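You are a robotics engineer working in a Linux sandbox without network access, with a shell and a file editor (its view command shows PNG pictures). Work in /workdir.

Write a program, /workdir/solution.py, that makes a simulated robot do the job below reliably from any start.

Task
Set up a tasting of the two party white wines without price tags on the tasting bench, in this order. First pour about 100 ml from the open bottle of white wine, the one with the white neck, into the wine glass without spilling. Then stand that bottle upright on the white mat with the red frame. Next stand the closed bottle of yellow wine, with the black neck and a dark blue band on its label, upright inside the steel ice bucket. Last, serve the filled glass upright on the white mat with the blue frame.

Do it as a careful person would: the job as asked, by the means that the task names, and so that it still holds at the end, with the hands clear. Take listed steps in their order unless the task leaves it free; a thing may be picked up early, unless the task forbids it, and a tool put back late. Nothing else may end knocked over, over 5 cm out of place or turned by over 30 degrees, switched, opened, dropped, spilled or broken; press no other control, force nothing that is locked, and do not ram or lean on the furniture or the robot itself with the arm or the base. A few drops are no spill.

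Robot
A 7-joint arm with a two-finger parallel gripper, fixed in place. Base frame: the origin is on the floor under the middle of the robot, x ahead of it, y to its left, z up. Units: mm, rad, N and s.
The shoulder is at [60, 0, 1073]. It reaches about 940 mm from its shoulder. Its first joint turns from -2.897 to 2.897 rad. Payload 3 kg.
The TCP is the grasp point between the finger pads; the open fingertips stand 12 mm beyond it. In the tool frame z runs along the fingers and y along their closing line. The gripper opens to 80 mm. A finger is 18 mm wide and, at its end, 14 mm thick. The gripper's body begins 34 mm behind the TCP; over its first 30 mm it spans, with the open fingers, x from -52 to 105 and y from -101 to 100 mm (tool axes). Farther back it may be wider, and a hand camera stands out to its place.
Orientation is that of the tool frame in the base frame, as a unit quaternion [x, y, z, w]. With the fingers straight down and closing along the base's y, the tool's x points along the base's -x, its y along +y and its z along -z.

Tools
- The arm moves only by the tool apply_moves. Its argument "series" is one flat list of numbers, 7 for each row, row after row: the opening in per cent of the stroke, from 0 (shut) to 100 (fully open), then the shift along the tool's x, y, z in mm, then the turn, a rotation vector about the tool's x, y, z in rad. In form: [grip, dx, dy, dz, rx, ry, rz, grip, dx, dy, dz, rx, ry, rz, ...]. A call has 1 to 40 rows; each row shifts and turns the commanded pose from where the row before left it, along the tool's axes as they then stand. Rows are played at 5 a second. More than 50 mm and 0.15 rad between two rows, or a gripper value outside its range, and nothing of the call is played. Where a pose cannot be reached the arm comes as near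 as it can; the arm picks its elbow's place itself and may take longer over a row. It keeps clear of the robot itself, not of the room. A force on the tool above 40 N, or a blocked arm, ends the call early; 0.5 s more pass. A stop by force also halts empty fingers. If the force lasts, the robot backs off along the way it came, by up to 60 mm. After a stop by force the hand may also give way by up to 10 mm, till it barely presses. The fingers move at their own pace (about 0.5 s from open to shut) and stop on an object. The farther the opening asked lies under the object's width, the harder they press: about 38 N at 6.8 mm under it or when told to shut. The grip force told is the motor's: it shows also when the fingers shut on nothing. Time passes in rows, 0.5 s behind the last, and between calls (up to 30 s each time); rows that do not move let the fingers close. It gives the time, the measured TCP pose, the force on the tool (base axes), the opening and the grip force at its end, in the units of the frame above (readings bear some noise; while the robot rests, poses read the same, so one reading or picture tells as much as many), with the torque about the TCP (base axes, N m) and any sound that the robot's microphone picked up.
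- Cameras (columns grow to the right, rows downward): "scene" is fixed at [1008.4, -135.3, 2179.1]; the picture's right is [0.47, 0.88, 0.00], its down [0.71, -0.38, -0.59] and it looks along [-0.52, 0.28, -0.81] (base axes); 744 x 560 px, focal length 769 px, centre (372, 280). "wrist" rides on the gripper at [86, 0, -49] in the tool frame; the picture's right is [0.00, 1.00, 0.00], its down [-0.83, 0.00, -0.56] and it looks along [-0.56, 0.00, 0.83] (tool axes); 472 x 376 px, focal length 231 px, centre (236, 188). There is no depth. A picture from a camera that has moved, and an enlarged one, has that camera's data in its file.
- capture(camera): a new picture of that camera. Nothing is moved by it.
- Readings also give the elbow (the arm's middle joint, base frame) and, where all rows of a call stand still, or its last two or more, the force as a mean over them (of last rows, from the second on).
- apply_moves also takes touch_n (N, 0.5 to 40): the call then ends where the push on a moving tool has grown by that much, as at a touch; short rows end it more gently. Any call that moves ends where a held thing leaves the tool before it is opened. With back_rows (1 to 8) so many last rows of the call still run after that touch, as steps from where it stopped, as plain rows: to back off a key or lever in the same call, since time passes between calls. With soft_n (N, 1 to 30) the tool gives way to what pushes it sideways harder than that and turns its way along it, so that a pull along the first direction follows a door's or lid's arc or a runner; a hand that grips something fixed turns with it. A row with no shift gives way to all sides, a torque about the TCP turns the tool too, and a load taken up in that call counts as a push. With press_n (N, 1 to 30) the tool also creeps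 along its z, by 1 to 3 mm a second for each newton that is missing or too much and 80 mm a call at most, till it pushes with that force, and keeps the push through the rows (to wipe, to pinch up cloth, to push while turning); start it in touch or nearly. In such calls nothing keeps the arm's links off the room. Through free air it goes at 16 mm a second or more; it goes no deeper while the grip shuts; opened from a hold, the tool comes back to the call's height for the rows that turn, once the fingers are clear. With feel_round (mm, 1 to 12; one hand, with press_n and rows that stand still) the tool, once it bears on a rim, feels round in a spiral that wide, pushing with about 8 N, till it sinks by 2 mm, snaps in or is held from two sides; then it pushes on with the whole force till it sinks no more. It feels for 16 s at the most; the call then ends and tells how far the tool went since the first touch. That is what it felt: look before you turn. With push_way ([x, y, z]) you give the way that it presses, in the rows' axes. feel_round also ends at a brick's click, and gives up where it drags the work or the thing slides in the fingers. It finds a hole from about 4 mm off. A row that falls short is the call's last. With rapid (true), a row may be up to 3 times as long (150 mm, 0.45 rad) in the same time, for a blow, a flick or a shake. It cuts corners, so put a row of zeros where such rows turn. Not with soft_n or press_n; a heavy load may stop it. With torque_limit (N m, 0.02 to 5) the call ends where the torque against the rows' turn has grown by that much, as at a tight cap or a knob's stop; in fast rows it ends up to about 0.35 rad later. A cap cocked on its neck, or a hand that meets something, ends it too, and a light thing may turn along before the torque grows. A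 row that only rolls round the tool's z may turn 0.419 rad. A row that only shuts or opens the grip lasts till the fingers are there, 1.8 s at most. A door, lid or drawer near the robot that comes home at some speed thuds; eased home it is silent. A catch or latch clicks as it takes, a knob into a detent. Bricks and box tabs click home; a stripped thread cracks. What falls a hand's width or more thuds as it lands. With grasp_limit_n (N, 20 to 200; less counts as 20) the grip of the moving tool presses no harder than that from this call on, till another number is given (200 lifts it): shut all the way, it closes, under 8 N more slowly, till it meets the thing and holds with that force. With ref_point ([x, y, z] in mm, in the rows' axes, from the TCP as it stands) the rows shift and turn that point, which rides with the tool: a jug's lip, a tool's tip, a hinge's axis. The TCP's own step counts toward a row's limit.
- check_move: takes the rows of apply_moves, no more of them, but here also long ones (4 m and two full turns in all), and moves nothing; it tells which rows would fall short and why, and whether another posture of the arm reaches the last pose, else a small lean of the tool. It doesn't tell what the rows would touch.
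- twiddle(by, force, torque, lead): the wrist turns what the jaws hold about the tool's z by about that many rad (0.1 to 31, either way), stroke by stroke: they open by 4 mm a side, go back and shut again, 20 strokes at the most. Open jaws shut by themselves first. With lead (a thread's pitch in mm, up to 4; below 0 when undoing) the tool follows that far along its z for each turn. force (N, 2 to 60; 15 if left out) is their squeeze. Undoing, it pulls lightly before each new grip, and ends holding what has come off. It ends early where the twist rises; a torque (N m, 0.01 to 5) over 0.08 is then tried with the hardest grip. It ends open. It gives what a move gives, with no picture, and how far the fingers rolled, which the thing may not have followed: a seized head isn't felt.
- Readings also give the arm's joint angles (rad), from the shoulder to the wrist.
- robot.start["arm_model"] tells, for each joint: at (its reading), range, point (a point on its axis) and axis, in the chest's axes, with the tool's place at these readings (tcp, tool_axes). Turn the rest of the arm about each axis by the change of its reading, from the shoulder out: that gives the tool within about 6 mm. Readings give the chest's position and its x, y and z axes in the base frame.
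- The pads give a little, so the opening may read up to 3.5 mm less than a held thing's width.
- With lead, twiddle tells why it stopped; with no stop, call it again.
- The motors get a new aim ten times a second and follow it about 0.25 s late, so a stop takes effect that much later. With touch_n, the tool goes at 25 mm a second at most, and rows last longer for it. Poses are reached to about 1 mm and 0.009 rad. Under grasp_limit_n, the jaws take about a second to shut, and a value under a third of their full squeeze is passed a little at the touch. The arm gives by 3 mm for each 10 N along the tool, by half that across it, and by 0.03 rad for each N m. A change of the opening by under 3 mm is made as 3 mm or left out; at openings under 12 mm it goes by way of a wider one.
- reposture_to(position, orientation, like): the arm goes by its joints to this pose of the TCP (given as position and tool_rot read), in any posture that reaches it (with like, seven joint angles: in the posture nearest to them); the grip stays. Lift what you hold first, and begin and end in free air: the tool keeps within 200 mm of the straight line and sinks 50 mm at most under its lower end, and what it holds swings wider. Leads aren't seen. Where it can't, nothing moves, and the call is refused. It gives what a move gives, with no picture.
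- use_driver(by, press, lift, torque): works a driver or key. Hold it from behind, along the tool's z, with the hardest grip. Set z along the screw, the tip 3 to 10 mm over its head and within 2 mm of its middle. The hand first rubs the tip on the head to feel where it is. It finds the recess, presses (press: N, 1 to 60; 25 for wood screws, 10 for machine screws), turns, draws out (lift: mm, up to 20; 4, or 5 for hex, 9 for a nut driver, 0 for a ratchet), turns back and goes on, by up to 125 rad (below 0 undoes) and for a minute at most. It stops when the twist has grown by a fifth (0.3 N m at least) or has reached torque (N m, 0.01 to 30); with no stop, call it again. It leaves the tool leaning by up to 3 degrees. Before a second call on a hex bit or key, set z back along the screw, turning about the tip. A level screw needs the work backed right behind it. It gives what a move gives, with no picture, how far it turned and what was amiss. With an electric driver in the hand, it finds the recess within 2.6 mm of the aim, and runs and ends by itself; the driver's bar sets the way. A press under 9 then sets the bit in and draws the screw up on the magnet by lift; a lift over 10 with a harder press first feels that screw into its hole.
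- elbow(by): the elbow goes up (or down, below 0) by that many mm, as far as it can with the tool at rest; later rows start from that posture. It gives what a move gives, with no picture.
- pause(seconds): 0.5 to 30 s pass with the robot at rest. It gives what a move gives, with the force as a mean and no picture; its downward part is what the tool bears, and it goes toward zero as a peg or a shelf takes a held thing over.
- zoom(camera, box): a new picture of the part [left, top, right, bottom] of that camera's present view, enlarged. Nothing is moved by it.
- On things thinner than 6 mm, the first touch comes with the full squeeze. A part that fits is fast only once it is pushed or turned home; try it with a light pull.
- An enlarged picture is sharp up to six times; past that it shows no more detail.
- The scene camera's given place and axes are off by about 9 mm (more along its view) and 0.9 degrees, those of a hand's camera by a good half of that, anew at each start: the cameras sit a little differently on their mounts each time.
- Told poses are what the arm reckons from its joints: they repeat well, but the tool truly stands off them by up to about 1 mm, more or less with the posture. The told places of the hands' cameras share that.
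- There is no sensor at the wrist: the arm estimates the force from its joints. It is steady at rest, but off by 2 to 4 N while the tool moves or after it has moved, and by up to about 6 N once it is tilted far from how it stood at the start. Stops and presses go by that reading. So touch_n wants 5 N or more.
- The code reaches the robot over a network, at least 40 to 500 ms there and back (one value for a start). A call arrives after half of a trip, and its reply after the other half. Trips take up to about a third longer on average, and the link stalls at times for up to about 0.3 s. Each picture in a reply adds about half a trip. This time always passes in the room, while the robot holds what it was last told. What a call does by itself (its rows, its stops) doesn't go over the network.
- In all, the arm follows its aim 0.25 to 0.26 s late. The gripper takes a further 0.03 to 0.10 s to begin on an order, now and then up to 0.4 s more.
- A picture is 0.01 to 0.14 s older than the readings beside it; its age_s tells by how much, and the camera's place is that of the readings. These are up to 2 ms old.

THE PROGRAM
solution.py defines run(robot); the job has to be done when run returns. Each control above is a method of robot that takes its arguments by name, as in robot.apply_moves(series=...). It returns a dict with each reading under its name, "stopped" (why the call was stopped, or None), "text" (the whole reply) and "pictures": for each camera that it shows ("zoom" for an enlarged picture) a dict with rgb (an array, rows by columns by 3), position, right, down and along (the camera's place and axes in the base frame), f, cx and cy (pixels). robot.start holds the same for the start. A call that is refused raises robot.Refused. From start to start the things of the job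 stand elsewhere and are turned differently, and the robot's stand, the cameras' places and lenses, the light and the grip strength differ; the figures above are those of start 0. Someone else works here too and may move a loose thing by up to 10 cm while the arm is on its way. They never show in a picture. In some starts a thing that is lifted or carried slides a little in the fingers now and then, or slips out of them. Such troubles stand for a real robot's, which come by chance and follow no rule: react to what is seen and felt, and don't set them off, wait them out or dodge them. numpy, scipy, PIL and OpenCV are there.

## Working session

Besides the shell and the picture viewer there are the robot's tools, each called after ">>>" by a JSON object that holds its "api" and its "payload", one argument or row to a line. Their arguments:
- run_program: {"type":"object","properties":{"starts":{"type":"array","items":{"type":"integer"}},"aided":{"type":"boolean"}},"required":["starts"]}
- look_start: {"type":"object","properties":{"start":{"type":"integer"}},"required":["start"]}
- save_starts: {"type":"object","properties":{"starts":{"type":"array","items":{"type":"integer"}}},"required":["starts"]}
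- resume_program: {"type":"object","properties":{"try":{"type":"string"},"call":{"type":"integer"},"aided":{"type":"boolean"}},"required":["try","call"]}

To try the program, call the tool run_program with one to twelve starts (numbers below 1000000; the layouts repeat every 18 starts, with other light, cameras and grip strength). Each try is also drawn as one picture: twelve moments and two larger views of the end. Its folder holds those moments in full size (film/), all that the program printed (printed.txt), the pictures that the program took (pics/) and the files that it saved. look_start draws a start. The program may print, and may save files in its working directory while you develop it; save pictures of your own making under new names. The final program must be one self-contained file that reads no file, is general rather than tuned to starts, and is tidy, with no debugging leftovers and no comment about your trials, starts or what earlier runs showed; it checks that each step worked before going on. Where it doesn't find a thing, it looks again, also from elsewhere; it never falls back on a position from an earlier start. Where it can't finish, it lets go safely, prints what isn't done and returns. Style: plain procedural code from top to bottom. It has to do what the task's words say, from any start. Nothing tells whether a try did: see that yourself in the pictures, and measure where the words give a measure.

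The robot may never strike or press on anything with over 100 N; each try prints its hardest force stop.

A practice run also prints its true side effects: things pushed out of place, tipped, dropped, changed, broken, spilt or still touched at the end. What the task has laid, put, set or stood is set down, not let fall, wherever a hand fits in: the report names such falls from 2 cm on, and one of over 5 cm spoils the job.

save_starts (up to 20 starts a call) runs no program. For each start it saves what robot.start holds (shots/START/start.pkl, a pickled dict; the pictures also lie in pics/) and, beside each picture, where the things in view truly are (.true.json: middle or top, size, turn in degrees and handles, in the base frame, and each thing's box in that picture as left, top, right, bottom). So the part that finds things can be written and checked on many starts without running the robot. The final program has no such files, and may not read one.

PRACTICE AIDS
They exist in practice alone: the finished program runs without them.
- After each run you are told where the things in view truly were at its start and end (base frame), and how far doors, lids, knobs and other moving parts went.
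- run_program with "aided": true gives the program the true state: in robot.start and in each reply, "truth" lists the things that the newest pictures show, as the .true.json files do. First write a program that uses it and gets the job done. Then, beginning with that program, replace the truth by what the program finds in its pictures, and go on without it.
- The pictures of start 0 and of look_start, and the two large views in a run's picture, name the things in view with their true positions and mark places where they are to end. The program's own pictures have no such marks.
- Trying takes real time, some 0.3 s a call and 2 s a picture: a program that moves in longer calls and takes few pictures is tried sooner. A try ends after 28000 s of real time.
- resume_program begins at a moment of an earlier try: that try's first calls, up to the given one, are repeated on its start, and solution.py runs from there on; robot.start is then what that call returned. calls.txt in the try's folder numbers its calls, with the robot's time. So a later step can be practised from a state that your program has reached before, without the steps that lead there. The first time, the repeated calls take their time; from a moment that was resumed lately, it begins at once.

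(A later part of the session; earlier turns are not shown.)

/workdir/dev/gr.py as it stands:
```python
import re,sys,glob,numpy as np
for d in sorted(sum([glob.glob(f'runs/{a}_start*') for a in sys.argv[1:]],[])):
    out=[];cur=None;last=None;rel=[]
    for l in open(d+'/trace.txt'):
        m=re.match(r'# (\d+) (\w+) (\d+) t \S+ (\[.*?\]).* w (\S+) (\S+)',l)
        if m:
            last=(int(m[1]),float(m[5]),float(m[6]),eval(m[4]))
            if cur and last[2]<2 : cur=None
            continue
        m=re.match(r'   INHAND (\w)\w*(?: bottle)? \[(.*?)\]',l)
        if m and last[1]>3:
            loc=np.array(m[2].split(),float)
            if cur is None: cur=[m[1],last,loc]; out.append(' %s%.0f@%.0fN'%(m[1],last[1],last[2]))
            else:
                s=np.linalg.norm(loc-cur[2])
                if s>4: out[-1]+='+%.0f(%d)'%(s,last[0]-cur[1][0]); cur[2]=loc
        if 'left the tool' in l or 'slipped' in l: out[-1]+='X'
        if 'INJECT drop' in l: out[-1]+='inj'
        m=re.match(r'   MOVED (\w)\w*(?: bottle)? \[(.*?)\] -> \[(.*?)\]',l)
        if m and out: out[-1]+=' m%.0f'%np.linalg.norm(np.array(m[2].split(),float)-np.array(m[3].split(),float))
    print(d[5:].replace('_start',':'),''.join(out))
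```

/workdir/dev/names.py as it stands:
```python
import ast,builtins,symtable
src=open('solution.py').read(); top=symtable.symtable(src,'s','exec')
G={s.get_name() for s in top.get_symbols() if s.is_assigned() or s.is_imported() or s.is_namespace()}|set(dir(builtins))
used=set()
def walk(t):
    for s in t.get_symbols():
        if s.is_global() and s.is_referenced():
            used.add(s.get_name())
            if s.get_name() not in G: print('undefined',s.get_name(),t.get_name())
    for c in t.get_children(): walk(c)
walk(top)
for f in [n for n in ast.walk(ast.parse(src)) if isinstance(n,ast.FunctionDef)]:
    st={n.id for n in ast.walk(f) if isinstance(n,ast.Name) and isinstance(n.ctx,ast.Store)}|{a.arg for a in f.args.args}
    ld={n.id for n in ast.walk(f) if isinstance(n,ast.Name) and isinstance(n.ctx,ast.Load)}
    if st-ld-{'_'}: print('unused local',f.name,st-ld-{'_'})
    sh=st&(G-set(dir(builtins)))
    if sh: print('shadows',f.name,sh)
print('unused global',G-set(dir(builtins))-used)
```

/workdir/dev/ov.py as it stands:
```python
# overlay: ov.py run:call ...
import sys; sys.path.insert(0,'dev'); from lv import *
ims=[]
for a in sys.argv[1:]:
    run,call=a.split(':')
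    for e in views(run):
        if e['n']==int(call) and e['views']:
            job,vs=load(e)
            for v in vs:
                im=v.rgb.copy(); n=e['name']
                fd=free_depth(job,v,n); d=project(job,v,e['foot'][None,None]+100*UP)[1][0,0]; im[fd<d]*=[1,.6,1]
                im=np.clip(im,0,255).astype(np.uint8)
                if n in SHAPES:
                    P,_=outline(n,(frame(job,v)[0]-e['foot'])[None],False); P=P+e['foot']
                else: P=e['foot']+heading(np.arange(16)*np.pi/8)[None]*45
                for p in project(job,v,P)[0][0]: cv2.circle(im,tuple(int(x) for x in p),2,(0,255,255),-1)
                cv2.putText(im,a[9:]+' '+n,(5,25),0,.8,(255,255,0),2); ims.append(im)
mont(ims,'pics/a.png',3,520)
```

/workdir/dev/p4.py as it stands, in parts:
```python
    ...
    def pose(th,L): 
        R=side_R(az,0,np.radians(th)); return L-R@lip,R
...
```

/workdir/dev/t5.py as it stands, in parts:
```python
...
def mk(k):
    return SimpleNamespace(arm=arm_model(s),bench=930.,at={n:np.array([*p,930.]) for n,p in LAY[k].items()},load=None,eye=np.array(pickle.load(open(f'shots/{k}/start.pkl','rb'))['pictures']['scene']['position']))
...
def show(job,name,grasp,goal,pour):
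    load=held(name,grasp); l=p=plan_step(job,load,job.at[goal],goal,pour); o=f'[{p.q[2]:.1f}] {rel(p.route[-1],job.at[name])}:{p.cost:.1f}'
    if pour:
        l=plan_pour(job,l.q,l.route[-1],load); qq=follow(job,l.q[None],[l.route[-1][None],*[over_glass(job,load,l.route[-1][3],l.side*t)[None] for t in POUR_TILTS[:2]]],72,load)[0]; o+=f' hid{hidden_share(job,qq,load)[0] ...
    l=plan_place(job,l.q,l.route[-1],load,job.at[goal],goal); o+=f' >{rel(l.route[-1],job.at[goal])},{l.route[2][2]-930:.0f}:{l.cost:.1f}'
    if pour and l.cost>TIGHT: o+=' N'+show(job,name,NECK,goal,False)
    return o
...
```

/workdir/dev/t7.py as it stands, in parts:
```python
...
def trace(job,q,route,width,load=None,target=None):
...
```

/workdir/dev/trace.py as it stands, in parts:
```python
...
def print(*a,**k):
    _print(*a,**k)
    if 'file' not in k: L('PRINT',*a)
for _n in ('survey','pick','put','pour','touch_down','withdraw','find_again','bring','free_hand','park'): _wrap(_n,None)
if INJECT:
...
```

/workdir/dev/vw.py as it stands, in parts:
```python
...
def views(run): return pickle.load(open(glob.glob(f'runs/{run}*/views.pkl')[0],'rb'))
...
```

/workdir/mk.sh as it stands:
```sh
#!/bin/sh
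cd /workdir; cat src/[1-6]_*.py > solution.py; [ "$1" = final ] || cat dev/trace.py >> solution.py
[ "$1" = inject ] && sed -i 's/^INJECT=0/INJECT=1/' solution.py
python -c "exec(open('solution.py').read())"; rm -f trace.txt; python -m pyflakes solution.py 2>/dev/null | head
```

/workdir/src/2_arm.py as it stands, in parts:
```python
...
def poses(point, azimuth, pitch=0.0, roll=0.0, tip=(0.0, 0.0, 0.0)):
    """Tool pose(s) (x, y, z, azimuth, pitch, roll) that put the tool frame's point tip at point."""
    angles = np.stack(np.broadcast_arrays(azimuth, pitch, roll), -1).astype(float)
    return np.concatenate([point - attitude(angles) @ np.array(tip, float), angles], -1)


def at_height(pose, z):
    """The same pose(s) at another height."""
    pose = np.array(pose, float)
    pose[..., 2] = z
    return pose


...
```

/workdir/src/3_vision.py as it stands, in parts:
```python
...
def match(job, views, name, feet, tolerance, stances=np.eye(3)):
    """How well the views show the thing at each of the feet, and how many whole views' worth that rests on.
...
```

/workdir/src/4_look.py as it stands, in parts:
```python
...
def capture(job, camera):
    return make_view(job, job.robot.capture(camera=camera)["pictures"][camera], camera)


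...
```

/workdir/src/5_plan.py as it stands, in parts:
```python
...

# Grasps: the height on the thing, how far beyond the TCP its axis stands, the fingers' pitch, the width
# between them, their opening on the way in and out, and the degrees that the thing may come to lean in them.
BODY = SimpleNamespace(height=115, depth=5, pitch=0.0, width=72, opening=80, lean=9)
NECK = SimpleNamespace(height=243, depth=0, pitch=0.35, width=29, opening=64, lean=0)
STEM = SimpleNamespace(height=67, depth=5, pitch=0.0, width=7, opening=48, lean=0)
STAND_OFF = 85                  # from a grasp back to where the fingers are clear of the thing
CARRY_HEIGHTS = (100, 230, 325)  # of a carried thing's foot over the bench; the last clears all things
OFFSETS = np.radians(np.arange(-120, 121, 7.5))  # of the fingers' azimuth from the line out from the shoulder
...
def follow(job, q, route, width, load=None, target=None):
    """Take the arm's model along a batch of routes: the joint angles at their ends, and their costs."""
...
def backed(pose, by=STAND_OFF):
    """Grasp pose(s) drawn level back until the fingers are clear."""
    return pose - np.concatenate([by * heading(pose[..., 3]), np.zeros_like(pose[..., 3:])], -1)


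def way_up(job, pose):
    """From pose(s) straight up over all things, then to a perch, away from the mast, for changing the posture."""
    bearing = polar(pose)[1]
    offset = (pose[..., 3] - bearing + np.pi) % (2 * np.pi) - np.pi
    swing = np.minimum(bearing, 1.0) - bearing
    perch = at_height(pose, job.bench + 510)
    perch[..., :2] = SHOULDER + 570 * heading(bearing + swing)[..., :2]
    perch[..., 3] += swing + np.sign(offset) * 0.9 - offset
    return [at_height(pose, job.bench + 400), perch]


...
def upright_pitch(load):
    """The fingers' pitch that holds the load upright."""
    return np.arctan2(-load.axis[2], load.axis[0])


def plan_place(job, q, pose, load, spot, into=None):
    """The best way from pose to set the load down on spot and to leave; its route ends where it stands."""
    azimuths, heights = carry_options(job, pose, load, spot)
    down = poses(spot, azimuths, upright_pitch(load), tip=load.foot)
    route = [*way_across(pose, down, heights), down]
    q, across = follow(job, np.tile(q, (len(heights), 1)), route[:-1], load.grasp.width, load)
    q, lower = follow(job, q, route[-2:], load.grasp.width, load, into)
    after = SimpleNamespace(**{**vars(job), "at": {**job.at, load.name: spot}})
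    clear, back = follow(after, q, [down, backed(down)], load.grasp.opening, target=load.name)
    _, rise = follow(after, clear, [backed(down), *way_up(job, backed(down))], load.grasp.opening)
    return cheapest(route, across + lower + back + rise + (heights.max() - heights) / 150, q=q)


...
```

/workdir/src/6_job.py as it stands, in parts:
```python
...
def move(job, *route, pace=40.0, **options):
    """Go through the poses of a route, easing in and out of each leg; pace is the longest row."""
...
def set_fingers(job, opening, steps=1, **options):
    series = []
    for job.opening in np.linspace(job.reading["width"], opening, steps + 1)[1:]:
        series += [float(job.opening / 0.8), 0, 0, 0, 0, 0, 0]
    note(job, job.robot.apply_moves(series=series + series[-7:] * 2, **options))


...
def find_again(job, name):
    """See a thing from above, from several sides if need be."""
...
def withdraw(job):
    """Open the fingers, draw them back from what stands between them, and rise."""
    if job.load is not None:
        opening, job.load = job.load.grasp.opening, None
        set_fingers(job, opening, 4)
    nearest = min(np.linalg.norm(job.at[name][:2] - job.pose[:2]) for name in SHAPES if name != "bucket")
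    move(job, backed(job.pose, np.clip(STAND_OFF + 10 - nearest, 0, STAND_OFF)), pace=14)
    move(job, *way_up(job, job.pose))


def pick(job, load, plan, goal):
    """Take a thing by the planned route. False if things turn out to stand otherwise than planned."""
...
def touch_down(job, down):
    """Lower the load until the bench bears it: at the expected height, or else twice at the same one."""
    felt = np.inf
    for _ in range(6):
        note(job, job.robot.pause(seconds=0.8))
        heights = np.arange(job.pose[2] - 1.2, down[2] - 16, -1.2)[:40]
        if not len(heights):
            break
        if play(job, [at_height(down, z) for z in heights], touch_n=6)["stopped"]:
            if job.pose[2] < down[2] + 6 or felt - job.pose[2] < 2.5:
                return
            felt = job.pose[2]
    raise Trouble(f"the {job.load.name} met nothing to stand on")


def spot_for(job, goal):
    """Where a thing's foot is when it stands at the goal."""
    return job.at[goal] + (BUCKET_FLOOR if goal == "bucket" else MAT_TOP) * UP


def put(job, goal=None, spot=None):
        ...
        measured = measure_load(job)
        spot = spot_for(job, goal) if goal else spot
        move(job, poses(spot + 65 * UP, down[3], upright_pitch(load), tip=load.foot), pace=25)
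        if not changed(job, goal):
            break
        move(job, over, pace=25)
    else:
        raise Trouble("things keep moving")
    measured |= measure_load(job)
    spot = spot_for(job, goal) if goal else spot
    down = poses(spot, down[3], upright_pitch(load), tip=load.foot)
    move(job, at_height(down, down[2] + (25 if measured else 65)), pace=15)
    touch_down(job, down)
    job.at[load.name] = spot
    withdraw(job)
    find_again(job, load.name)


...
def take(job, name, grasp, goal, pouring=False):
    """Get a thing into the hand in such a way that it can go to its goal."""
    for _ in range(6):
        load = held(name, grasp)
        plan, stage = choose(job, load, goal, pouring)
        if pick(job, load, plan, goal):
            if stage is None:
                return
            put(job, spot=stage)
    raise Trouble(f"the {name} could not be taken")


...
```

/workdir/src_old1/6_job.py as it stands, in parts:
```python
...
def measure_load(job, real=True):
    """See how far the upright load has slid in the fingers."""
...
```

>>> {"api": "resume_program", "payload": {
  "try": "021_start89",
  "call": 201,
  "aided": true
}}

```text
start 89: the program ran to its end; ended at 223 s after 12 calls; force stops 0; side effects: house white is still touched; picture: runs/023_start89/film.png
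truly, at the start (base frame, mm): white wine bottle middle [176.0, 715.0, 1076.0], turned -177.0 degrees; wine glass middle [147.0, 533.0, 1032.0], turned -51.0 degrees; beer mat middle [299.0, 670.0, 931.0], turned -43.0 degrees; white wine bottle middle [339.0, 218.0, 1078.0], turned -96.0 degrees; beer mat middle [215.0, 393.0, 931.0], turned -89.0 degrees
truly, at the end (base frame, mm): white wine bottle middle [174.0, 715.0, 1076.0], turned 176.0 degrees; wine glass middle [147.0, 533.0, 1032.0], turned -51.0 degrees; beer mat middle [299.0, 670.0, 931.0], turned -43.0 degrees; white wine bottle middle [339.0, 218.0, 1078.0], turned -96.0 degrees; beer mat middle [215.0, 393.0, 931.0], turned -89.0 degrees; screw cap middle [208.0, 810.0, 939.0], turned 135.0 degrees; marker pen middle [293.0, 839.0, 939.0], turned 160.0 degrees; ink pad middle [432.0, 615.0, 938.0], turned 135.0 degrees; rubber stamp middle [533.0, 570.0, 969.0], turned 145.0 degrees
truly, parts that move: ice bucket handle turns from 93 (shut) to -93 (open) degrees: 93 at the start, 93 to 93 on the way, 93 at the end
[(1172.9, 2.9, 30.4, 20.6), (1172.8, 4.4, 30.4, 19.6), (1172.8, 6.8, 30.4, 20.2), (1172.8, 8.9, 30.4, 20.0), (1172.7, 10.3, 30.4, 19.3), (1172.8, 13.0, 30.4, 19.8), (1172.7, 15.1, 30.4, 19.8), (1172.0, 16.2, 30.4, 20.1), (1171.3, 16.7, 30.4, 19.7), (1170.0, 16.6, 30.7, 20.4), (1169.7, 16.3, 30.7, 20.1), (1168.5, 15.2, 30.7, 19.8)]
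```

```bash
cd /workdir && cat > solution.py <<'E'
import numpy as np
from scipy.spatial.transform import Rotation
def run(robot):
    R=Rotation.from_quat(robot.start['tool_rot']).as_matrix(); up=R.T@[0,0,1.0]
    def go(d,pace):
        n=min(int(abs(d)/pace*np.pi/2)+1,40); s=np.diff((1-np.cos(np.arange(n+1)/n*np.pi))/2)*d
        r=robot.apply_moves(series=[float(v) for x in s for v in (0,*up*x,0,0,0)])
        t=[t for t in robot.capture(camera='scene')['truth'] if t['name']=='white wine bottle' and t['size'][2]<294.5][0]
        print('%+d/%d: h%.0f w%.1f g%.1f F%.1f'%(d,pace,r['position'][2]-t['centre'][2]+146.5,r['width'],r['grip_force'],r['wrist_force'][2]),end='; ')
        return r['width']>5
    go(50,6)
    for pace in (8,12,18,25,25,35):
        if not(go(180,pace) and go(-180,pace)): return
    go(22,25); go(-22,25)
E
```

```text
(no output)
```

>>> {"api": "resume_program", "payload": {
  "try": "021_start89",
  "call": 201,
  "aided": true
}}

```text
start 89: the program ran to its end; ended at 266 s after 30 calls; force stops 0; side effects: house white is still touched; picture: runs/024_start89/film.png
truly, at the start (base frame, mm): white wine bottle middle [176.0, 715.0, 1076.0], turned -177.0 degrees; wine glass middle [147.0, 533.0, 1032.0], turned -51.0 degrees; beer mat middle [299.0, 670.0, 931.0], turned -43.0 degrees; white wine bottle middle [339.0, 218.0, 1078.0], turned -96.0 degrees; beer mat middle [215.0, 393.0, 931.0], turned -89.0 degrees
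truly, at the end (base frame, mm): white wine bottle middle [173.0, 716.0, 1077.0], turned -176.0 degrees; wine glass middle [147.0, 533.0, 1032.0], turned -51.0 degrees; beer mat middle [299.0, 670.0, 931.0], turned -43.0 degrees; white wine bottle middle [339.0, 218.0, 1078.0], turned -96.0 degrees; beer mat middle [215.0, 393.0, 931.0], turned -89.0 degrees; screw cap middle [208.0, 810.0, 939.0], turned 135.0 degrees; marker pen middle [293.0, 839.0, 939.0], turned 160.0 degrees; ink pad middle [432.0, 615.0, 938.0], turned 135.0 degrees
+50/6: h261 w27.9 g19.8 F-11.8; +180/8: h289 w25.4 g19.6 F-10.7; -180/8: h290 w25.2 g19.8 F-10.4; +180/12: h292 w25.2 g19.7 F-11.1; -180/12: h293 w25.2 g19.5 F-10.1; +180/18: h294 w25.0 g19.9 F-12.4; -180/18: h296 w24.8 g19.7 F-2.2; +180/25: h296 w24.8 g19.8 F-9.6; -180/25: h298 w24.6 g20.0 F2.5; +180/25: h299 w24.6 g20.5 F-11.3; -180/25: h299 w24.6 g20.0 F5.9; +180/35: h301 w24.4 g20.2 F-12.6; -180/35: h301 w24.4 g20.2 F8.9; +22/25: h302 w24.4 g20.2 F-11.7; -22/25: h302 w24.4 g19.8 F6.4;
```

```bash
cd /workdir && python - <<'E'
import re,glob
o=[]
for d in sorted(glob.glob('runs/019_start*')+glob.glob('runs/02[01]_start*')):
    prev=None
    for l in open(d+'/trace.txt'):
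        m=re.match(r'# (\d+) apply (\d+) t \S+ (\[.*?\]).* w (\S+) (\S+)',l)
        if m:
            cur=(int(m[2]),float(m[4]),float(m[5]))
            if prev and prev[0]==3 and prev[2]>10 and prev[1]>3 and cur[2]>10 and prev[1]-cur[1]>.7: o.append('%s:%.0f:%.1f'%(d.split('start')[1],prev[1],prev[1]-cur[1]))
            prev=cur
print(*o)
def sub(p,a,b):
    s=open(p).read(); assert s.count(a)==1,(p,a,s.count(a)); open(p,'w').write(s.replace(a,b))
p='src/5_plan.py'
s=open(p).read()
sub(p,s[s.index('# Grasps:'):s.index('STAND_OFF =')],'''# Grasps: the height on the thing, how far beyond the TCP its axis stands, the fingers' pitch, the width
# between them, their opening on the way in and out, the least height at which they are drawn back, how far
# the thing may slide in them and still be held well, and the degrees that it may come to lean in them.
BODY = SimpleNamespace(height=115, depth=5, pitch=0.0, width=72, opening=80, leave=230, spare=20, lean=9)
NECK = SimpleNamespace(height=243, depth=0, pitch=0.35, width=29, opening=64, leave=0, spare=14, lean=0)
STEM = SimpleNamespace(height=67, depth=5, pitch=0.0, width=7, opening=48, leave=0, spare=60, lean=0)
''')
sub(p,'''def way_up(job, pose):''','''def leaving(job, pose, grasp):
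    """Grasp pose(s) raised to where the open fingers have room round the thing."""
    return at_height(pose, np.maximum(pose[..., 2], job.bench + grasp.leave))


def way_up(job, pose):''')
sub(p,'''    clear, back = follow(after, q, [down, backed(down)], load.grasp.opening, target=load.name)
    _, rise = follow(after, clear, [backed(down), *way_up(job, backed(down))], load.grasp.opening)
''','''    left = leaving(job, down, load.grasp)
    clear, back = follow(after, q, [down, left, backed(left)], load.grasp.opening, target=load.name)
    _, rise = follow(after, clear, [backed(left), *way_up(job, backed(left))], load.grasp.opening)
''')
p='src/6_job.py'
sub(p,'''        opening, job.load = job.load.grasp.opening, None
        set_fingers(job, opening, 4)
''','''        grasp, job.load = job.load.grasp, None
        set_fingers(job, grasp.opening, 4)
        move(job, leaving(job, job.pose, grasp), pace=14)
''')
sub(p,'''    measured |= measure_load(job)
    spot = spot_for(job, goal) if goal else spot
    down = poses(spot, down[3], upright_pitch(load), tip=load.foot)
    move(job, at_height(down, down[2] + (25 if measured else 65)), pace=15)
    touch_down(job, down)
    job.at[load.name] = spot
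    withdraw(job)
    find_again(job, load.name)
''','''    measured |= measure_load(job)
    set_down(job, spot_for(job, goal) if goal else spot, measured)
''')
sub(p,'''def spot_for(job, goal):''','''def set_down(job, spot, measured):
    """Stand the load on the spot under it, withdraw and see that it stands.

    Unless its place in the fingers has been measured, the bench is felt for from higher up.
    """
    load = job.load
    down = poses(spot, job.pose[3], upright_pitch(load), tip=load.foot)
    move(job, at_height(down, down[2] + (25 if measured else 65)), pace=15)
    touch_down(job, down)
    job.at[load.name] = spot
    withdraw(job)
    find_again(job, load.name)


def holds_well(job):
    """Lift the load and look at it. If it has slid far, or to where it is slimmer, stand it back."""
    load, foot, width = job.load, job.load.foot, job.reading["width"]
    move(job, at_height(job.pose, job.pose[2] + CARRY_HEIGHTS[0]), pace=25)
    measured = measure_load(job)
    if np.linalg.norm(load.foot - foot) < load.grasp.spare and job.reading["width"] > 0.945 * width - 0.2:
        return True
    print(f"Setback: the {load.name} slid in the fingers.")
    set_down(job, job.at[load.name], measured)
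    return False


def spot_for(job, goal):''')
sub(p,'''    """Get a thing into the hand in such a way that it can go to its goal."""
    for _ in range(6):''','''    """Get a thing into the hand in such a way that it can go to its goal. The last tries accept a slide."""
    for left in reversed(range(8)):''')
sub(p,'''        if pick(job, load, plan, goal):
''','''        if pick(job, load, plan, goal) and (left < 3 or holds_well(job)):
''')
E
OMP_NUM_THREADS=1 python dev/t5.py 1
```

```text
59:31:0.8 68:30:29.6 68:30:4.3 100:30:0.8 104:30:4.5 106:72:0.8 82:71:1.5 89:30:3.1
0 [-0.0] -60:0.1 hid0.0 P-98,-1,440:2.3 >-75,440:0.2 2.7s
1 [0.6] -98:0.1 hid0.0 P-112,-1,440:2.4 >-60,440:0.2 2.5s
2 [0.5] -68:0.1 hid0.0 P-105,-1,440:2.3 >-68,440:2055.4 N[0.1] 45:0.4 >52,473:2.5 4.0s
3 [0.6] -98:0.1 hid0.0 P-90,1,440:2.3 >-90,440:0.1 2.5s
4 [0.6] -105:0.1 hid0.0 P-52,1,440:2.3 >-82,440:0.1 1.6s
5 [-0.1] -52:0.1 hid0.0 P-98,-1,440:2.3 >-68,440:1.5 2.8s
6 [0.6] -90:0.1 hid0.0 P-60,1,440:2.3 >-60,440:0.2 1.6s
7 [0.6] -82:0.2 hid0.0 P-60,1,440:2.3 >-60,440:0.1 2.7s
8 [0.6] -98:0.2 hid0.0 P-52,1,440:2.4 >-68,440:2161.3 N[-0.0] 68:0.4 >52,568:2.2 3.5s
9 [-0.0] -60:0.1 hid0.1 P-75,1,440:2.4 >-68,440:0.4 1.6s
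10 [0.6] -82:0.1 hid0.0 P-98,-1,440:2.3 >-60,440:0.1 2.7s
11 [-0.6] -83:0.1 hid0.1 P-98,1,440:2.4 >-60,440:0.2 1.6s
12 [0.6] -90:0.1 hid0.0 P-75,1,440:2.3 >-68,440:0.3 1.6s
13 [0.6] -82:0.1 hid0.0 P-45,1,440:2.3 >-60,440:0.2 2.7s
14 [-0.0] -60:0.2 hid0.2 P-90,1,440:2.7 >-75,440:2.0 1.6s
15 [0.6] -82:0.1 hid0.0 P-68,1,440:2.3 >-90,440:1.5 1.6s
16 [0.5] -75:0.1 hid0.0 P-60,1,440:2.3 >-68,440:0.4 1.6s
17 [0.5] -68:0.5 hid0.0 P-60,1,440:3.2 >-7,345:2073.4 N[0.6] 67:0.2 >67,473:1.2 3.2s
```

```bash
cd /workdir && sed -i 's/and job.reading\["width"\] > 0.945 \* width - 0.2:/and width - job.reading["width"] < 1.6:/' src/6_job.py && cat > /tmp/t.py <<'E'
import sys; sys.argv=['x','0']; __name__='x'
exec(open('dev/t5.py').read())
for k in (2,8,17):
    job=mk(k)
    for h in (115,150,172):
        g=SimpleNamespace(**{**vars(BODY),'height':h})
        print(k,h,show(job,'open bottle',g,'red mat',False),'|',show(job,'open bottle',g,'red mat',True)[:60])
E
OMP_NUM_THREADS=1 python /tmp/t.py; grep -v judge runs/021_start74/trace.txt | grep -E "^>>|PRINT|INJECT|RECHECK" | cut -c1-90 | sed -n '5,22p'; grep -B8 "red mat is not" runs/021_start74/trace.txt | grep judge | cut -c1-100
```

```text
2 115 [-0.1] -45:0.1 >-68,440:2055.4 | [0.5] -68:0.1 hid0.0 P-105,-1,440:2.3 >-68,440:2055.4 N[0.1]
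2 150 [0.5] -75:0.1 >-68,380:2055.5 | [0.5] -75:0.1 hid0.0 P-105,-1,475:2.3 >-68,380:2057.3 N[0.1]
2 172 [0.5] -75:0.1 >-68,402:2055.6 | [0.5] -75:0.1 hid0.0 P-105,-1,497:2.3 >-68,402:2057.3 N[0.1]
8 115 [0.1] 15:2.5 >38,440:1016.7 | [0.6] -98:0.2 hid0.0 P-52,1,440:2.4 >-68,440:2161.3 N[-0.0] 
8 150 [0.1] 22:1.6 >38,475:1016.4 | [0.6] -98:0.2 hid0.0 P-52,1,475:2.4 >-75,475:2161.1 N[-0.0] 
8 172 [0.1] 22:1.4 >38,497:1016.4 | [0.6] -98:0.2 hid0.0 P-60,1,497:2.4 >-82,402:2154.7 N[-0.0] 
17 115 [-0.5] 83:2.6 >22,440:5.6 | [0.5] -68:0.5 hid0.0 P-60,1,440:3.2 >-7,345:2073.4 N[0.6] 67
17 150 [-0.5] 83:2.1 >22,380:5.7 | [0.5] -75:0.1 hid0.0 P-68,1,475:2.5 >-7,380:2068.2 N[0.6] 67
17 172 [-0.5] 83:1.8 >22,402:5.7 | [0.5] -75:0.1 hid0.0 P-68,1,497:2.6 >-7,497:2063.7 N[0.6] 67
>> pour [] call 71
>> park [] call 164
>> put [] call 164
>> touch_down [] call 182
>> withdraw [] call 184
>> find_again ['open bottle'] call 188
>> bring ['open bottle', 'red mat'] call 192
>> pick ['red mat'] call 192
INJECT red mat [349.8 734.8 930.1] -> [379.7 657.9 930.1]
>> put ['red mat'] call 218
   RECHECK red mat False
PRINT Setback: the red mat is not where it was.
>> free_hand [] call 225
>> park [] call 226
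>> put [] call 226
>> touch_down [] call 249
>> withdraw [] call 251
>> find_again ['open bottle'] call 255
   judge red mat call 221 sw 0.23 [389.7 665.9 930.1] err [ 39.7 -69.1]
   judge red mat call 225 sw 0.39 [350.7 734.9 930.1] err [ 0.7 -0.1]
```

```bash
cd /workdir && sed -i "s/'free_hand','park'): _wrap/'free_hand','park','holds_well'): _wrap/" dev/trace.py && ./mk.sh final && python dev/names.py | grep -v shadows; awk 'length>120{print FILENAME":"FNR": "length}' src/*.py; ./mk.sh
```

```text
unused global {'run'}
```

>>> {"api": "run_program", "payload": {
  "starts": [89,68,75,82,86,104,41,49],
  "aided": true
}}

```text
start 89: the program ran to its end; ended at 379 s after 332 calls; force stops 0; side effects: none; picture: runs/025_start89/film.png
truly, at the start (base frame, mm): white wine bottle middle [176.0, 715.0, 1076.0], turned -177.0 degrees; wine glass middle [147.0, 533.0, 1032.0], turned -51.0 degrees; beer mat middle [299.0, 670.0, 931.0], turned -43.0 degrees; white wine bottle middle [339.0, 218.0, 1078.0], turned -96.0 degrees; beer mat middle [215.0, 393.0, 931.0], turned -89.0 degrees
truly, at the end (base frame, mm): white wine bottle middle [297.0, 674.0, 1078.0], turned 174.0 degrees; wine glass middle [216.0, 394.0, 1034.0], turned -78.0 degrees; beer mat middle [299.0, 670.0, 931.0], turned -43.0 degrees; white wine bottle middle [492.0, 374.0, 1082.0], turned -79.0 degrees; beer mat middle [215.0, 393.0, 931.0], turned -89.0 degrees
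truly, parts that move: ice bucket handle turns from 93 (shut) to -93 (open) degrees: 93 at the start, 93 to 93 on the way, 93 at the end; kitchen scale tare button slides from 0 (shut) to 2 (open) mm: -0 at the start, -0 to -0 on the way, -0 at the end
Done: about 99 ml poured, both bottles and the glass in their places.

start 68: the program ran to its end; ended at 427 s after 329 calls; force stops 0; side effects: none; picture: runs/025_start68/film.png
truly, at the start (base frame, mm): white wine bottle middle [115.0, 593.0, 1076.0], turned 80.0 degrees; wine glass middle [188.0, 482.0, 1032.0], turned -15.0 degrees; beer mat middle [296.0, 716.0, 931.0], turned -154.0 degrees; white wine bottle middle [563.0, 194.0, 1078.0], turned -97.0 degrees; beer mat middle [401.0, 486.0, 931.0], turned 120.0 degrees
truly, at the end (base frame, mm): white wine bottle middle [297.0, 715.0, 1078.0], turned 48.0 degrees; wine glass middle [399.0, 486.0, 1034.0], turned -1.0 degrees; beer mat middle [296.0, 716.0, 931.0], turned -154.0 degrees; white wine bottle middle [608.0, 429.0, 1082.0], turned -71.0 degrees; beer mat middle [401.0, 486.0, 931.0], turned 120.0 degrees
truly, parts that move: ice bucket handle turns from 93 (shut) to -93 (open) degrees: 93 at the start, 93 to 93 on the way, 93 at the end; kitchen scale tare button slides from 0 (shut) to 2 (open) mm: -0 at the start, -0 to -0 on the way, -0 at the end
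Done: about 102 ml poured, both bottles and the glass in their places.

start 75: the program ran to its end; ended at 523 s after 414 calls; force stops 0; side effects: none; picture: runs/025_start75/film.png
truly, at the start (base frame, mm): white wine bottle middle [134.0, 476.0, 1076.0], turned -7.0 degrees; wine glass middle [257.0, 339.0, 1032.0], turned 30.0 degrees; beer mat middle [241.0, 535.0, 931.0], turned 20.0 degrees; white wine bottle middle [566.0, -1.0, 1078.0], turned 155.0 degrees; ice bucket top [641.0, 222.0, 934.0], turned 135.0 degrees; beer mat middle [374.0, 435.0, 931.0], turned 35.0 degrees
truly, at the end (base frame, mm): white wine bottle middle [243.0, 533.0, 1078.0], turned -13.0 degrees; wine glass middle [374.0, 436.0, 1034.0], turned 6.0 degrees; beer mat middle [241.0, 535.0, 931.0], turned 20.0 degrees; white wine bottle middle [645.0, 219.0, 1082.0], turned 165.0 degrees; beer mat middle [374.0, 435.0, 931.0], turned 35.0 degrees
truly, parts that move: ice bucket handle turns from 93 (shut) to -93 (open) degrees: 93 at the start, 93 to 93 on the way, 93 at the end; kitchen scale tare button slides from 0 (shut) to 2 (open) mm: -0 at the start, -0 to -0 on the way, -0 at the end
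Setback: the closed bottle slid in the fingers.
Setback: the closed bottle met nothing to stand on.
Setback: the closed bottle slid in the fingers.
Setback: the closed bottle met nothing to stand on.
Done: about 96 ml poured, both bottles and the glass in their places.

start 82: the program ran to its end; ended at 315 s after 268 calls; force stops 0; side effects: none; picture: runs/025_start82/film.png
truly, at the start (base frame, mm): white wine bottle middle [192.0, 542.0, 1076.0], turned -5.0 degrees; wine glass middle [410.0, 556.0, 1032.0], turned 39.0 degrees; beer mat middle [273.0, 648.0, 931.0], turned -131.0 degrees; white wine bottle middle [602.0, 141.0, 1078.0], turned 88.0 degrees; beer mat middle [391.0, 401.0, 931.0], turned 137.0 degrees
truly, at the end (base frame, mm): white wine bottle middle [273.0, 649.0, 1078.0], turned 4.0 degrees; wine glass middle [390.0, 401.0, 1034.0], turned 55.0 degrees; beer mat middle [273.0, 648.0, 931.0], turned -130.0 degrees; white wine bottle middle [639.0, 399.0, 1082.0], turned 122.0 degrees; beer mat middle [391.0, 401.0, 931.0], turned 137.0 degrees
truly, parts that move: ice bucket handle turns from 93 (shut) to -93 (open) degrees: 93 at the start, 93 to 93 on the way, 93 at the end; kitchen scale tare button slides from 0 (shut) to 2 (open) mm: -0 at the start, -0 to -0 on the way, -0 at the end
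Done: about 107 ml poured, both bottles and the glass in their places.

start 86: the program ran to its end; ended at 321 s after 331 calls; force stops 0; side effects: none; picture: runs/025_start86/film.png
truly, at the start (base frame, mm): white wine bottle middle [115.0, 593.0, 1076.0], turned 80.0 degrees; wine glass middle [188.0, 482.0, 1032.0], turned -15.0 degrees; beer mat middle [296.0, 716.0, 931.0], turned -154.0 degrees; white wine bottle middle [563.0, 194.0, 1078.0], turned -97.0 degrees; beer mat middle [401.0, 486.0, 931.0], turned 120.0 degrees
truly, at the end (base frame, mm): white wine bottle middle [296.0, 710.0, 1078.0], turned 50.0 degrees; wine glass middle [400.0, 485.0, 1034.0], turned 1.0 degrees; beer mat middle [296.0, 716.0, 931.0], turned -154.0 degrees; white wine bottle middle [611.0, 426.0, 1082.0], turned -79.0 degrees; beer mat middle [401.0, 486.0, 931.0], turned 120.0 degrees
truly, parts that move: ice bucket handle turns from 93 (shut) to -93 (open) degrees: 93 at the start, 93 to 93 on the way, 93 at the end; kitchen scale tare button slides from 0 (shut) to 2 (open) mm: -0 at the start, -0 to -0 on the way, -0 at the end
Done: about 97 ml poured, both bottles and the glass in their places.

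start 104: the program ran to its end; ended at 537 s after 399 calls; force stops 0; side effects: none; picture: runs/025_start104/film.png
truly, at the start (base frame, mm): white wine bottle middle [115.0, 593.0, 1076.0], turned 80.0 degrees; wine glass middle [188.0, 482.0, 1032.0], turned -15.0 degrees; beer mat middle [296.0, 716.0, 931.0], turned -154.0 degrees; white wine bottle middle [563.0, 194.0, 1078.0], turned -97.0 degrees; beer mat middle [401.0, 486.0, 931.0], turned 120.0 degrees
truly, at the end (base frame, mm): white wine bottle middle [291.0, 720.0, 1078.0], turned 77.0 degrees; wine glass middle [401.0, 488.0, 1034.0], turned -4.0 degrees; beer mat middle [296.0, 716.0, 931.0], turned -154.0 degrees; white wine bottle middle [608.0, 429.0, 1082.0], turned -78.0 degrees; beer mat middle [401.0, 486.0, 931.0], turned 120.0 degrees
truly, parts that move: ice bucket handle turns from 93 (shut) to -93 (open) degrees: 93 at the start, 93 to 93 on the way, 93 at the end; kitchen scale tare button slides from 0 (shut) to 2 (open) mm: -0 at the start, -0 to -0 on the way, -0 at the end
Setback: the open bottle slid in the fingers.
Done: about 111 ml poured, both bottles and the glass in their places.

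start 41: the program ran to its end; ended at 423 s after 270 calls; force stops 0; side effects: none; picture: runs/025_start41/film.png
truly, at the start (base frame, mm): white wine bottle middle [227.0, 592.0, 1076.0], turned -12.0 degrees; wine glass middle [383.0, 553.0, 1032.0], turned -136.0 degrees; beer mat middle [403.0, 711.0, 931.0], turned 125.0 degrees; white wine bottle middle [538.0, 197.0, 1078.0], turned -134.0 degrees; ice bucket top [648.0, 393.0, 934.0], turned 135.0 degrees; beer mat middle [443.0, 443.0, 931.0], turned -5.0 degrees
truly, at the end (base frame, mm): white wine bottle middle [402.0, 711.0, 1078.0], turned -39.0 degrees; wine glass middle [441.0, 442.0, 1034.0], turned -162.0 degrees; beer mat middle [403.0, 711.0, 931.0], turned 125.0 degrees; white wine bottle middle [647.0, 393.0, 1082.0], turned -97.0 degrees; beer mat middle [443.0, 443.0, 931.0], turned -5.0 degrees
truly, parts that move: ice bucket handle turns from 93 (shut) to -93 (open) degrees: 93 at the start, 93 to 93 on the way, 93 at the end; kitchen scale tare button slides from 0 (shut) to 2 (open) mm: -0 at the start, -0 to -0 on the way, -0 at the end
Done: about 101 ml poured, both bottles and the glass in their places.

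start 49: the program ran to its end; ended at 294 s after 283 calls; force stops 0; side effects: none; picture: runs/025_start49/film.png
truly, at the start (base frame, mm): white wine bottle middle [81.0, 571.0, 1076.0], turned 25.0 degrees; wine glass middle [426.0, 493.0, 1032.0], turned -75.0 degrees; beer mat middle [352.0, 636.0, 931.0], turned 51.0 degrees; white wine bottle middle [607.0, 91.0, 1078.0], turned -8.0 degrees; beer mat middle [378.0, 280.0, 931.0], turned -41.0 degrees
truly, at the end (base frame, mm): white wine bottle middle [351.0, 635.0, 1078.0], turned 29.0 degrees; wine glass middle [378.0, 280.0, 1034.0], turned -148.0 degrees; beer mat middle [352.0, 636.0, 931.0], turned 51.0 degrees; white wine bottle middle [571.0, 321.0, 1082.0], turned -6.0 degrees; beer mat middle [378.0, 280.0, 931.0], turned -41.0 degrees
truly, parts that move: ice bucket handle turns from 93 (shut) to -93 (open) degrees: 93 at the start, 93 to 93 on the way, 93 at the end; kitchen scale tare button slides from 0 (shut) to 2 (open) mm: -0 at the start, -0 to -0 on the way, -0 at the end
Done: about 100 ml poured, both bottles and the glass in their places.
```

```bash
cd /workdir && python dev/gr.py 025; grep -v judge runs/025_start75/trace.txt | grep -B4 -A16 -m1 "closed bottle slid" | sed 's/ q \[[^]]*\]//; s/ T \[[^]]*\]//' | cut -c1-170
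```

```text
025:104  o74@36N+5(1) m3 m4 o30@36N+35(1) m2 o30@36N+7(21) m4 c30@36N g7@36N+7(9)
025:41  o71@42N c30@42N g7@42N+4(6)+5(9)
025:49  o74@23N+4(1)+6(84)+10(103) m2 c30@23N g7@23N
025:68  o73@27N m2 o30@27N+5(3) m2 c30@27N+4(8)+5(19) m2 g7@27N
025:75  o73@35N m3 c31@35N c29@34N m2 c30@35N m3 g7@35N+21(1)
025:82  o70@39N+12(13)+9(95) c30@39N g7@39N
025:86  o73@42N o30@42N m4 c30@42N g7@42N
025:89  o73@20N o30@20N+9(1)+4(22) m4 c30@20N g7@20N
   INHAND closed bottle [-88.5  -0.2  34.2] tilt 0
>> holds_well [] call 197
# 198 apply 7 t 217.0 [566.5, 0.8, 1272.4] F [0.8, 1.0, -11.3] w 30.6 35.1 
   load closed bottle True [-245.2    0.    89.5] lean 0.0 mid [-106.1    0.    38.7] true [-88.5  -0.2  34.2] call 199
PRINT Setback: the closed bottle slid in the fingers.
# 200 apply 6 t 219.3 [564.6, -0.0, 1215.5] F [1.6, 0.0, -10.9] w 30.6 35.1 
>> touch_down [] call 200
# 201 pause 0 t 220.9 [564.6, -0.0, 1215.7] F [1.62, 0.11, -11.28] w 30.6 35.0 q  
# 202 apply 33 t 228.2 [565.3, -0.7, 1177.0] F [1.3, 0.6, -8.8] w 30.6 35.6 
# 203 pause 0 t 229.7 [565.3, -0.6, 1177.1] F [1.43, 0.65, -8.75] w 30.6 35.2 q  
# 204 apply 1 t 230.6 [564.5, 0.6, 1175.6] F [1.1, 0.4, -9.9] w 30.6 34.8 
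# 205 pause 0 t 232.1 [564.5, 0.5, 1175.7] F [0.99, 0.38, -9.85] w 30.6 34.7 q  
PRINT Setback: the closed bottle met nothing to stand on.
>> free_hand [] call 205
# 206 apply 15 t 235.8 [564.8, -0.5, 1402.6] F [0.9, 1.3, -11.2] w 30.4 35.7 
>> park [] call 206
>> put [] call 206
# 207 apply 8 t 239.0 [565.4, -0.6, 1515.5] F [0.6, 0.7, -11.5] w 30.2 34.8 
   load closed bottle True [-228.3    0.    81.8] lean 0.0 mid [-89.2   0.   31.1] true [-88.5  -0.2  34.2] call 210
# 211 apply 2 t 241.6 [565.4, 0.2, 1497.6] F [-0.4, 0.9, -10.3] w 30.2 34.9 
   load closed bottle True [-228.3    0.    83.3] lean 0.0 mid [-89.2   0.   32.6] true [-88.5  -0.2  34.2] call 214
```

```bash
cd /workdir && cat > dev/ml.py <<'E'
# replay measure_load on logged views against truth
import sys; sys.path.insert(0,'dev'); from lv import *
H={'open bottle':146.5,'closed bottle':148,'glass':102.5}
def cases(pats):
    for d in sorted(sum([glob.glob(f'runs/{a}_start*') for a in pats],[])):
        run=d[5:]
        for e in views(run):
            if e['load'] and e['name']==e['load']['name'] and e['reach']==40 and e['views'] and e['name'] in e['truth']:
                yield run,e
def prep(e):
    job,vs=load(e); job.reading=e['reading']; job.load=NS(**e['load']); n=e['name']
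    job.load.grasp={115:BODY,243:NECK,67:STEM}[job.load.grasp.height]
    R=Rotation.from_quat(e['reading']['tool_rot']).as_matrix(); true=R.T@(e['truth'][n][0]-e['reading']['position'])
    return job,vs,true,R
if __name__=='__main__':
    out=[]
    for run,e in cases(sys.argv[2:]):
        job,vs,true,R=prep(e); globals()['close_ups']=lambda *a:vs
        ok=measure_load(job); mid=job.load.foot+H[e['name']]*job.load.axis
        out.append((run[2:3]+run[9:],e['n'],e['name'][0]+str(job.load.grasp.height),ok,float((true-mid)@job.load.axis),abs(R[2,1])>.5))
    pickle.dump(out,open(sys.argv[1],'wb'))
E
cat > dev/mls.py <<'E'
import pickle,numpy as np
o=pickle.load(open('/tmp/m1.pkl','rb'))+pickle.load(open('/tmp/m2.pkl','rb'))
for k in ('o115','o243','c243','g67'):
  for tilted in (False,True):
    x=[r for r in o if r[2]==k and r[5]==tilted]; e=np.array([r[4] for r in x if r[3]])
    if len(e): print(k,tilted,len(x),'ok',len(e),'mean %.1f sd %.1f'%(e.mean(),e.std()),[(r[0],r[1],round(r[4])) for r in x if r[3] and abs(r[4])>6])
E
export OMP_NUM_THREADS=1; (python dev/ml.py /tmp/m1.pkl 019 025 & python dev/ml.py /tmp/m2.pkl 021; wait); python dev/mls.py; python dev/ov.py 025_start75:199
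```

```text
Traceback (most recent call last):
  File "/workdir/dev/ml.py", line 19, in <module>
    ok=measure_load(job); mid=job.load.foot+H[e['name']]*job.load.axis
  File "<string>", line 549, in measure_load
  File "<string>", line 445, in close_ups
  File "<string>", line 429, in expected_view
AttributeError: 'types.SimpleNamespace' object has no attribute 'robot'
Traceback (most recent call last):
  File "/workdir/dev/ml.py", line 19, in <module>
    ok=measure_load(job); mid=job.load.foot+H[e['name']]*job.load.axis
  File "<string>", line 549, in measure_load
  File "<string>", line 445, in close_ups
  File "<string>", line 429, in expected_view
AttributeError: 'types.SimpleNamespace' object has no attribute 'robot'
Traceback (most recent call last):
  File "/workdir/dev/mls.py", line 2, in <module>
    o=pickle.load(open('/tmp/m1.pkl','rb'))+pickle.load(open('/tmp/m2.pkl','rb'))
                  ~~~~^^^^^^^^^^^^^^^^^^^^
FileNotFoundError: [Errno 2] No such file or directory: '/tmp/m1.pkl'
```

View /workdir/pics/a.png

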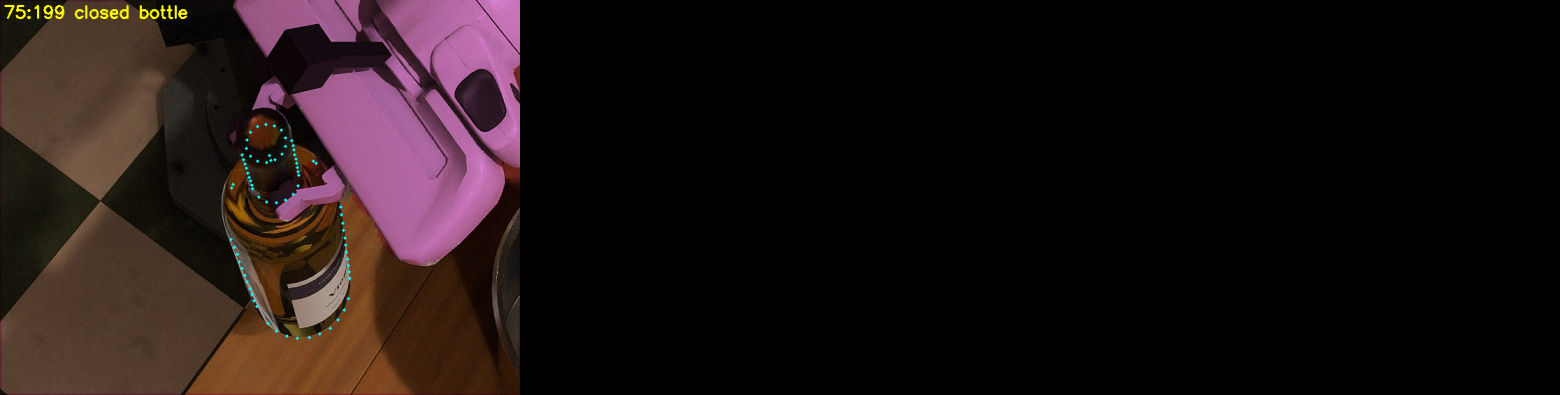

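```bash
cd /workdir && sed -i "s/globals()\['close_ups'\]=/measure_load.__globals__['close_ups']=/" dev/ml.py; export OMP_NUM_THREADS=1; (python dev/ml.py /tmp/m1.pkl 019 025 & python dev/ml.py /tmp/m2.pkl 021; wait); python dev/mls.py
```

```text
o115 False 140 ok 125 mean -0.1 sd 2.4 [('956', 145, 6), ('956', 151, 8), ('959', 159, 10), ('5104', 172, 7), ('582', 165, 9)]
o115 True 26 ok 26 mean -0.8 sd 2.0 []
o243 False 43 ok 40 mean 0.7 sd 4.5 [('589', 208, 8), ('589', 214, 23), ('189', 214, -9)]
c243 False 91 ok 86 mean 0.4 sd 3.7 [('959', 296, -6), ('575', 199, 19), ('575', 222, 7), ('575', 267, 15), ('575', 340, 9), ('575', 357, 8)]
g67 False 87 ok 87 mean 0.6 sd 1.7 []
```

```bash
cd /workdir && python - <<'E'
def sub(p,a,b):
    s=open(p).read(); assert s.count(a)==1,(p,a,s.count(a)); open(p,'w').write(s.replace(a,b))
p='src/6_job.py'
sub(p,'''    """Lower the load until the bench bears it: at the expected height, or else twice at the same one."""
    felt = np.inf
    for _ in range(6):''','''    """Lower the load until the bench bears it: at the pose down, or, as after a slide, twice at the same height."""
    felt = np.inf
    for _ in range(8):''')
sub(p,'''    touch_down(job, down)
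''','''    touch_down(job, at_height(down, spot[2] + load.grasp.height))
''')
sub('src/5_plan.py','leave=0, spare=14,','leave=0, spare=22,')
E
./mk.sh final && python dev/names.py | grep -v shadows; awk 'length>120{print FILENAME":"FNR": "length}' src/*.py; ./mk.sh; grep -v judge runs/025_start104/trace.txt | grep -A12 -m1 "open bottle slid" | sed 's/ q \[[^]]*\]//; s/ T \[[^]]*\]//' | cut -c1-150; grep -v judge runs/025_start49/trace.txt | grep -B2 -A1 "INHAND open" | sed 's/ q \[[^]]*\]//; s/ T \[[^]]*\]//' | cut -c1-130 | tail -14
```

```text
unused global {'run'}
PRINT Setback: the open bottle slid in the fingers.
# 214 apply 4 t 270.9 [115.5, 587.7, 1237.1] F [0.6, 0.0, -12.2] w 27.3 36.0 
>> touch_down [] call 214
# 215 pause 0 t 272.6 [115.4, 587.7, 1237.3] F [0.7, 0.03, -12.39] w 27.3 35.9 q  
# 216 apply 34 t 279.0 [115.9, 588.2, 1208.2] F [0.4, -1.0, -9.1] w 27.3 35.6 ["stopped in row 28: the force on the tool changed by as much as was ask
>> withdraw [] call 216
# 217 apply 6 t 281.5 [115.6, 588.0, 1208.2] F [0.57, -0.52, -2.67] w 64.3 0.0 
   MOVED open bottle [ 116.  588. 1077.] -> [ 117.  587. 1076.] tilt 0 at call 217
# 218 apply 1 t 282.6 [115.5, 587.9, 1208.4] F [1.2, -0.4, -2.0] w 64.3 0.1 
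# 219 apply 10 t 285.4 [31.3, 585.4, 1208.6] F [0.4, -0.9, -2.2] w 64.3 0.2 
# 220 apply 5 t 287.3 [30.9, 585.3, 1329.6] F [-0.5, -0.4, -2.4] w 64.3 0.0 
# 221 apply 15 t 291.2 [367.1, 478.9, 1440.1] F [1.1, -1.6, -1.5] w 64.3 0.1 
>> find_again ['open bottle'] call 221
>> holds_well [] call 57
# 58 apply 7 t 51.5 [77.6, 569.3, 1144.8] F [-3.9, 2.8, -11.0] w 73.6 22.7 
   INHAND open bottle [26.2 -0.4  4.4] tilt 0
   load open bottle True [-125.     0.     3.4] lean -0.8 mid [21.5  0.   5.3] true [26.2 -0.4  4.4] call 59
--
# 140 pause 0 t 120.6 [300.5, 373.9, 1122.5] F [-7.13, 0.04, -9.99] w 73.6 22.8 q  
# 141 apply 24 t 126.0 [303.9, 377.3, 1380.0] F [-6.6, 0.0, -10.8] w 73.3 22.1 
   INHAND open bottle [20.   0.1  3.3] tilt 1
>> bring ['open bottle', 'red mat'] call 141
--
   load open bottle True [-128.7   -0.    -2.5] lean -4.0 mid [17.5  0.   7.7] true [20.   0.1  3.3] call 159
# 160 apply 18 t 136.0 [348.6, 636.1, 1385.5] F [-4.3, 1.2, -10.6] w 73.3 22.0 
   INHAND open bottle [10.2  0.3  3.5] tilt 6
   RECHECK glass None
```

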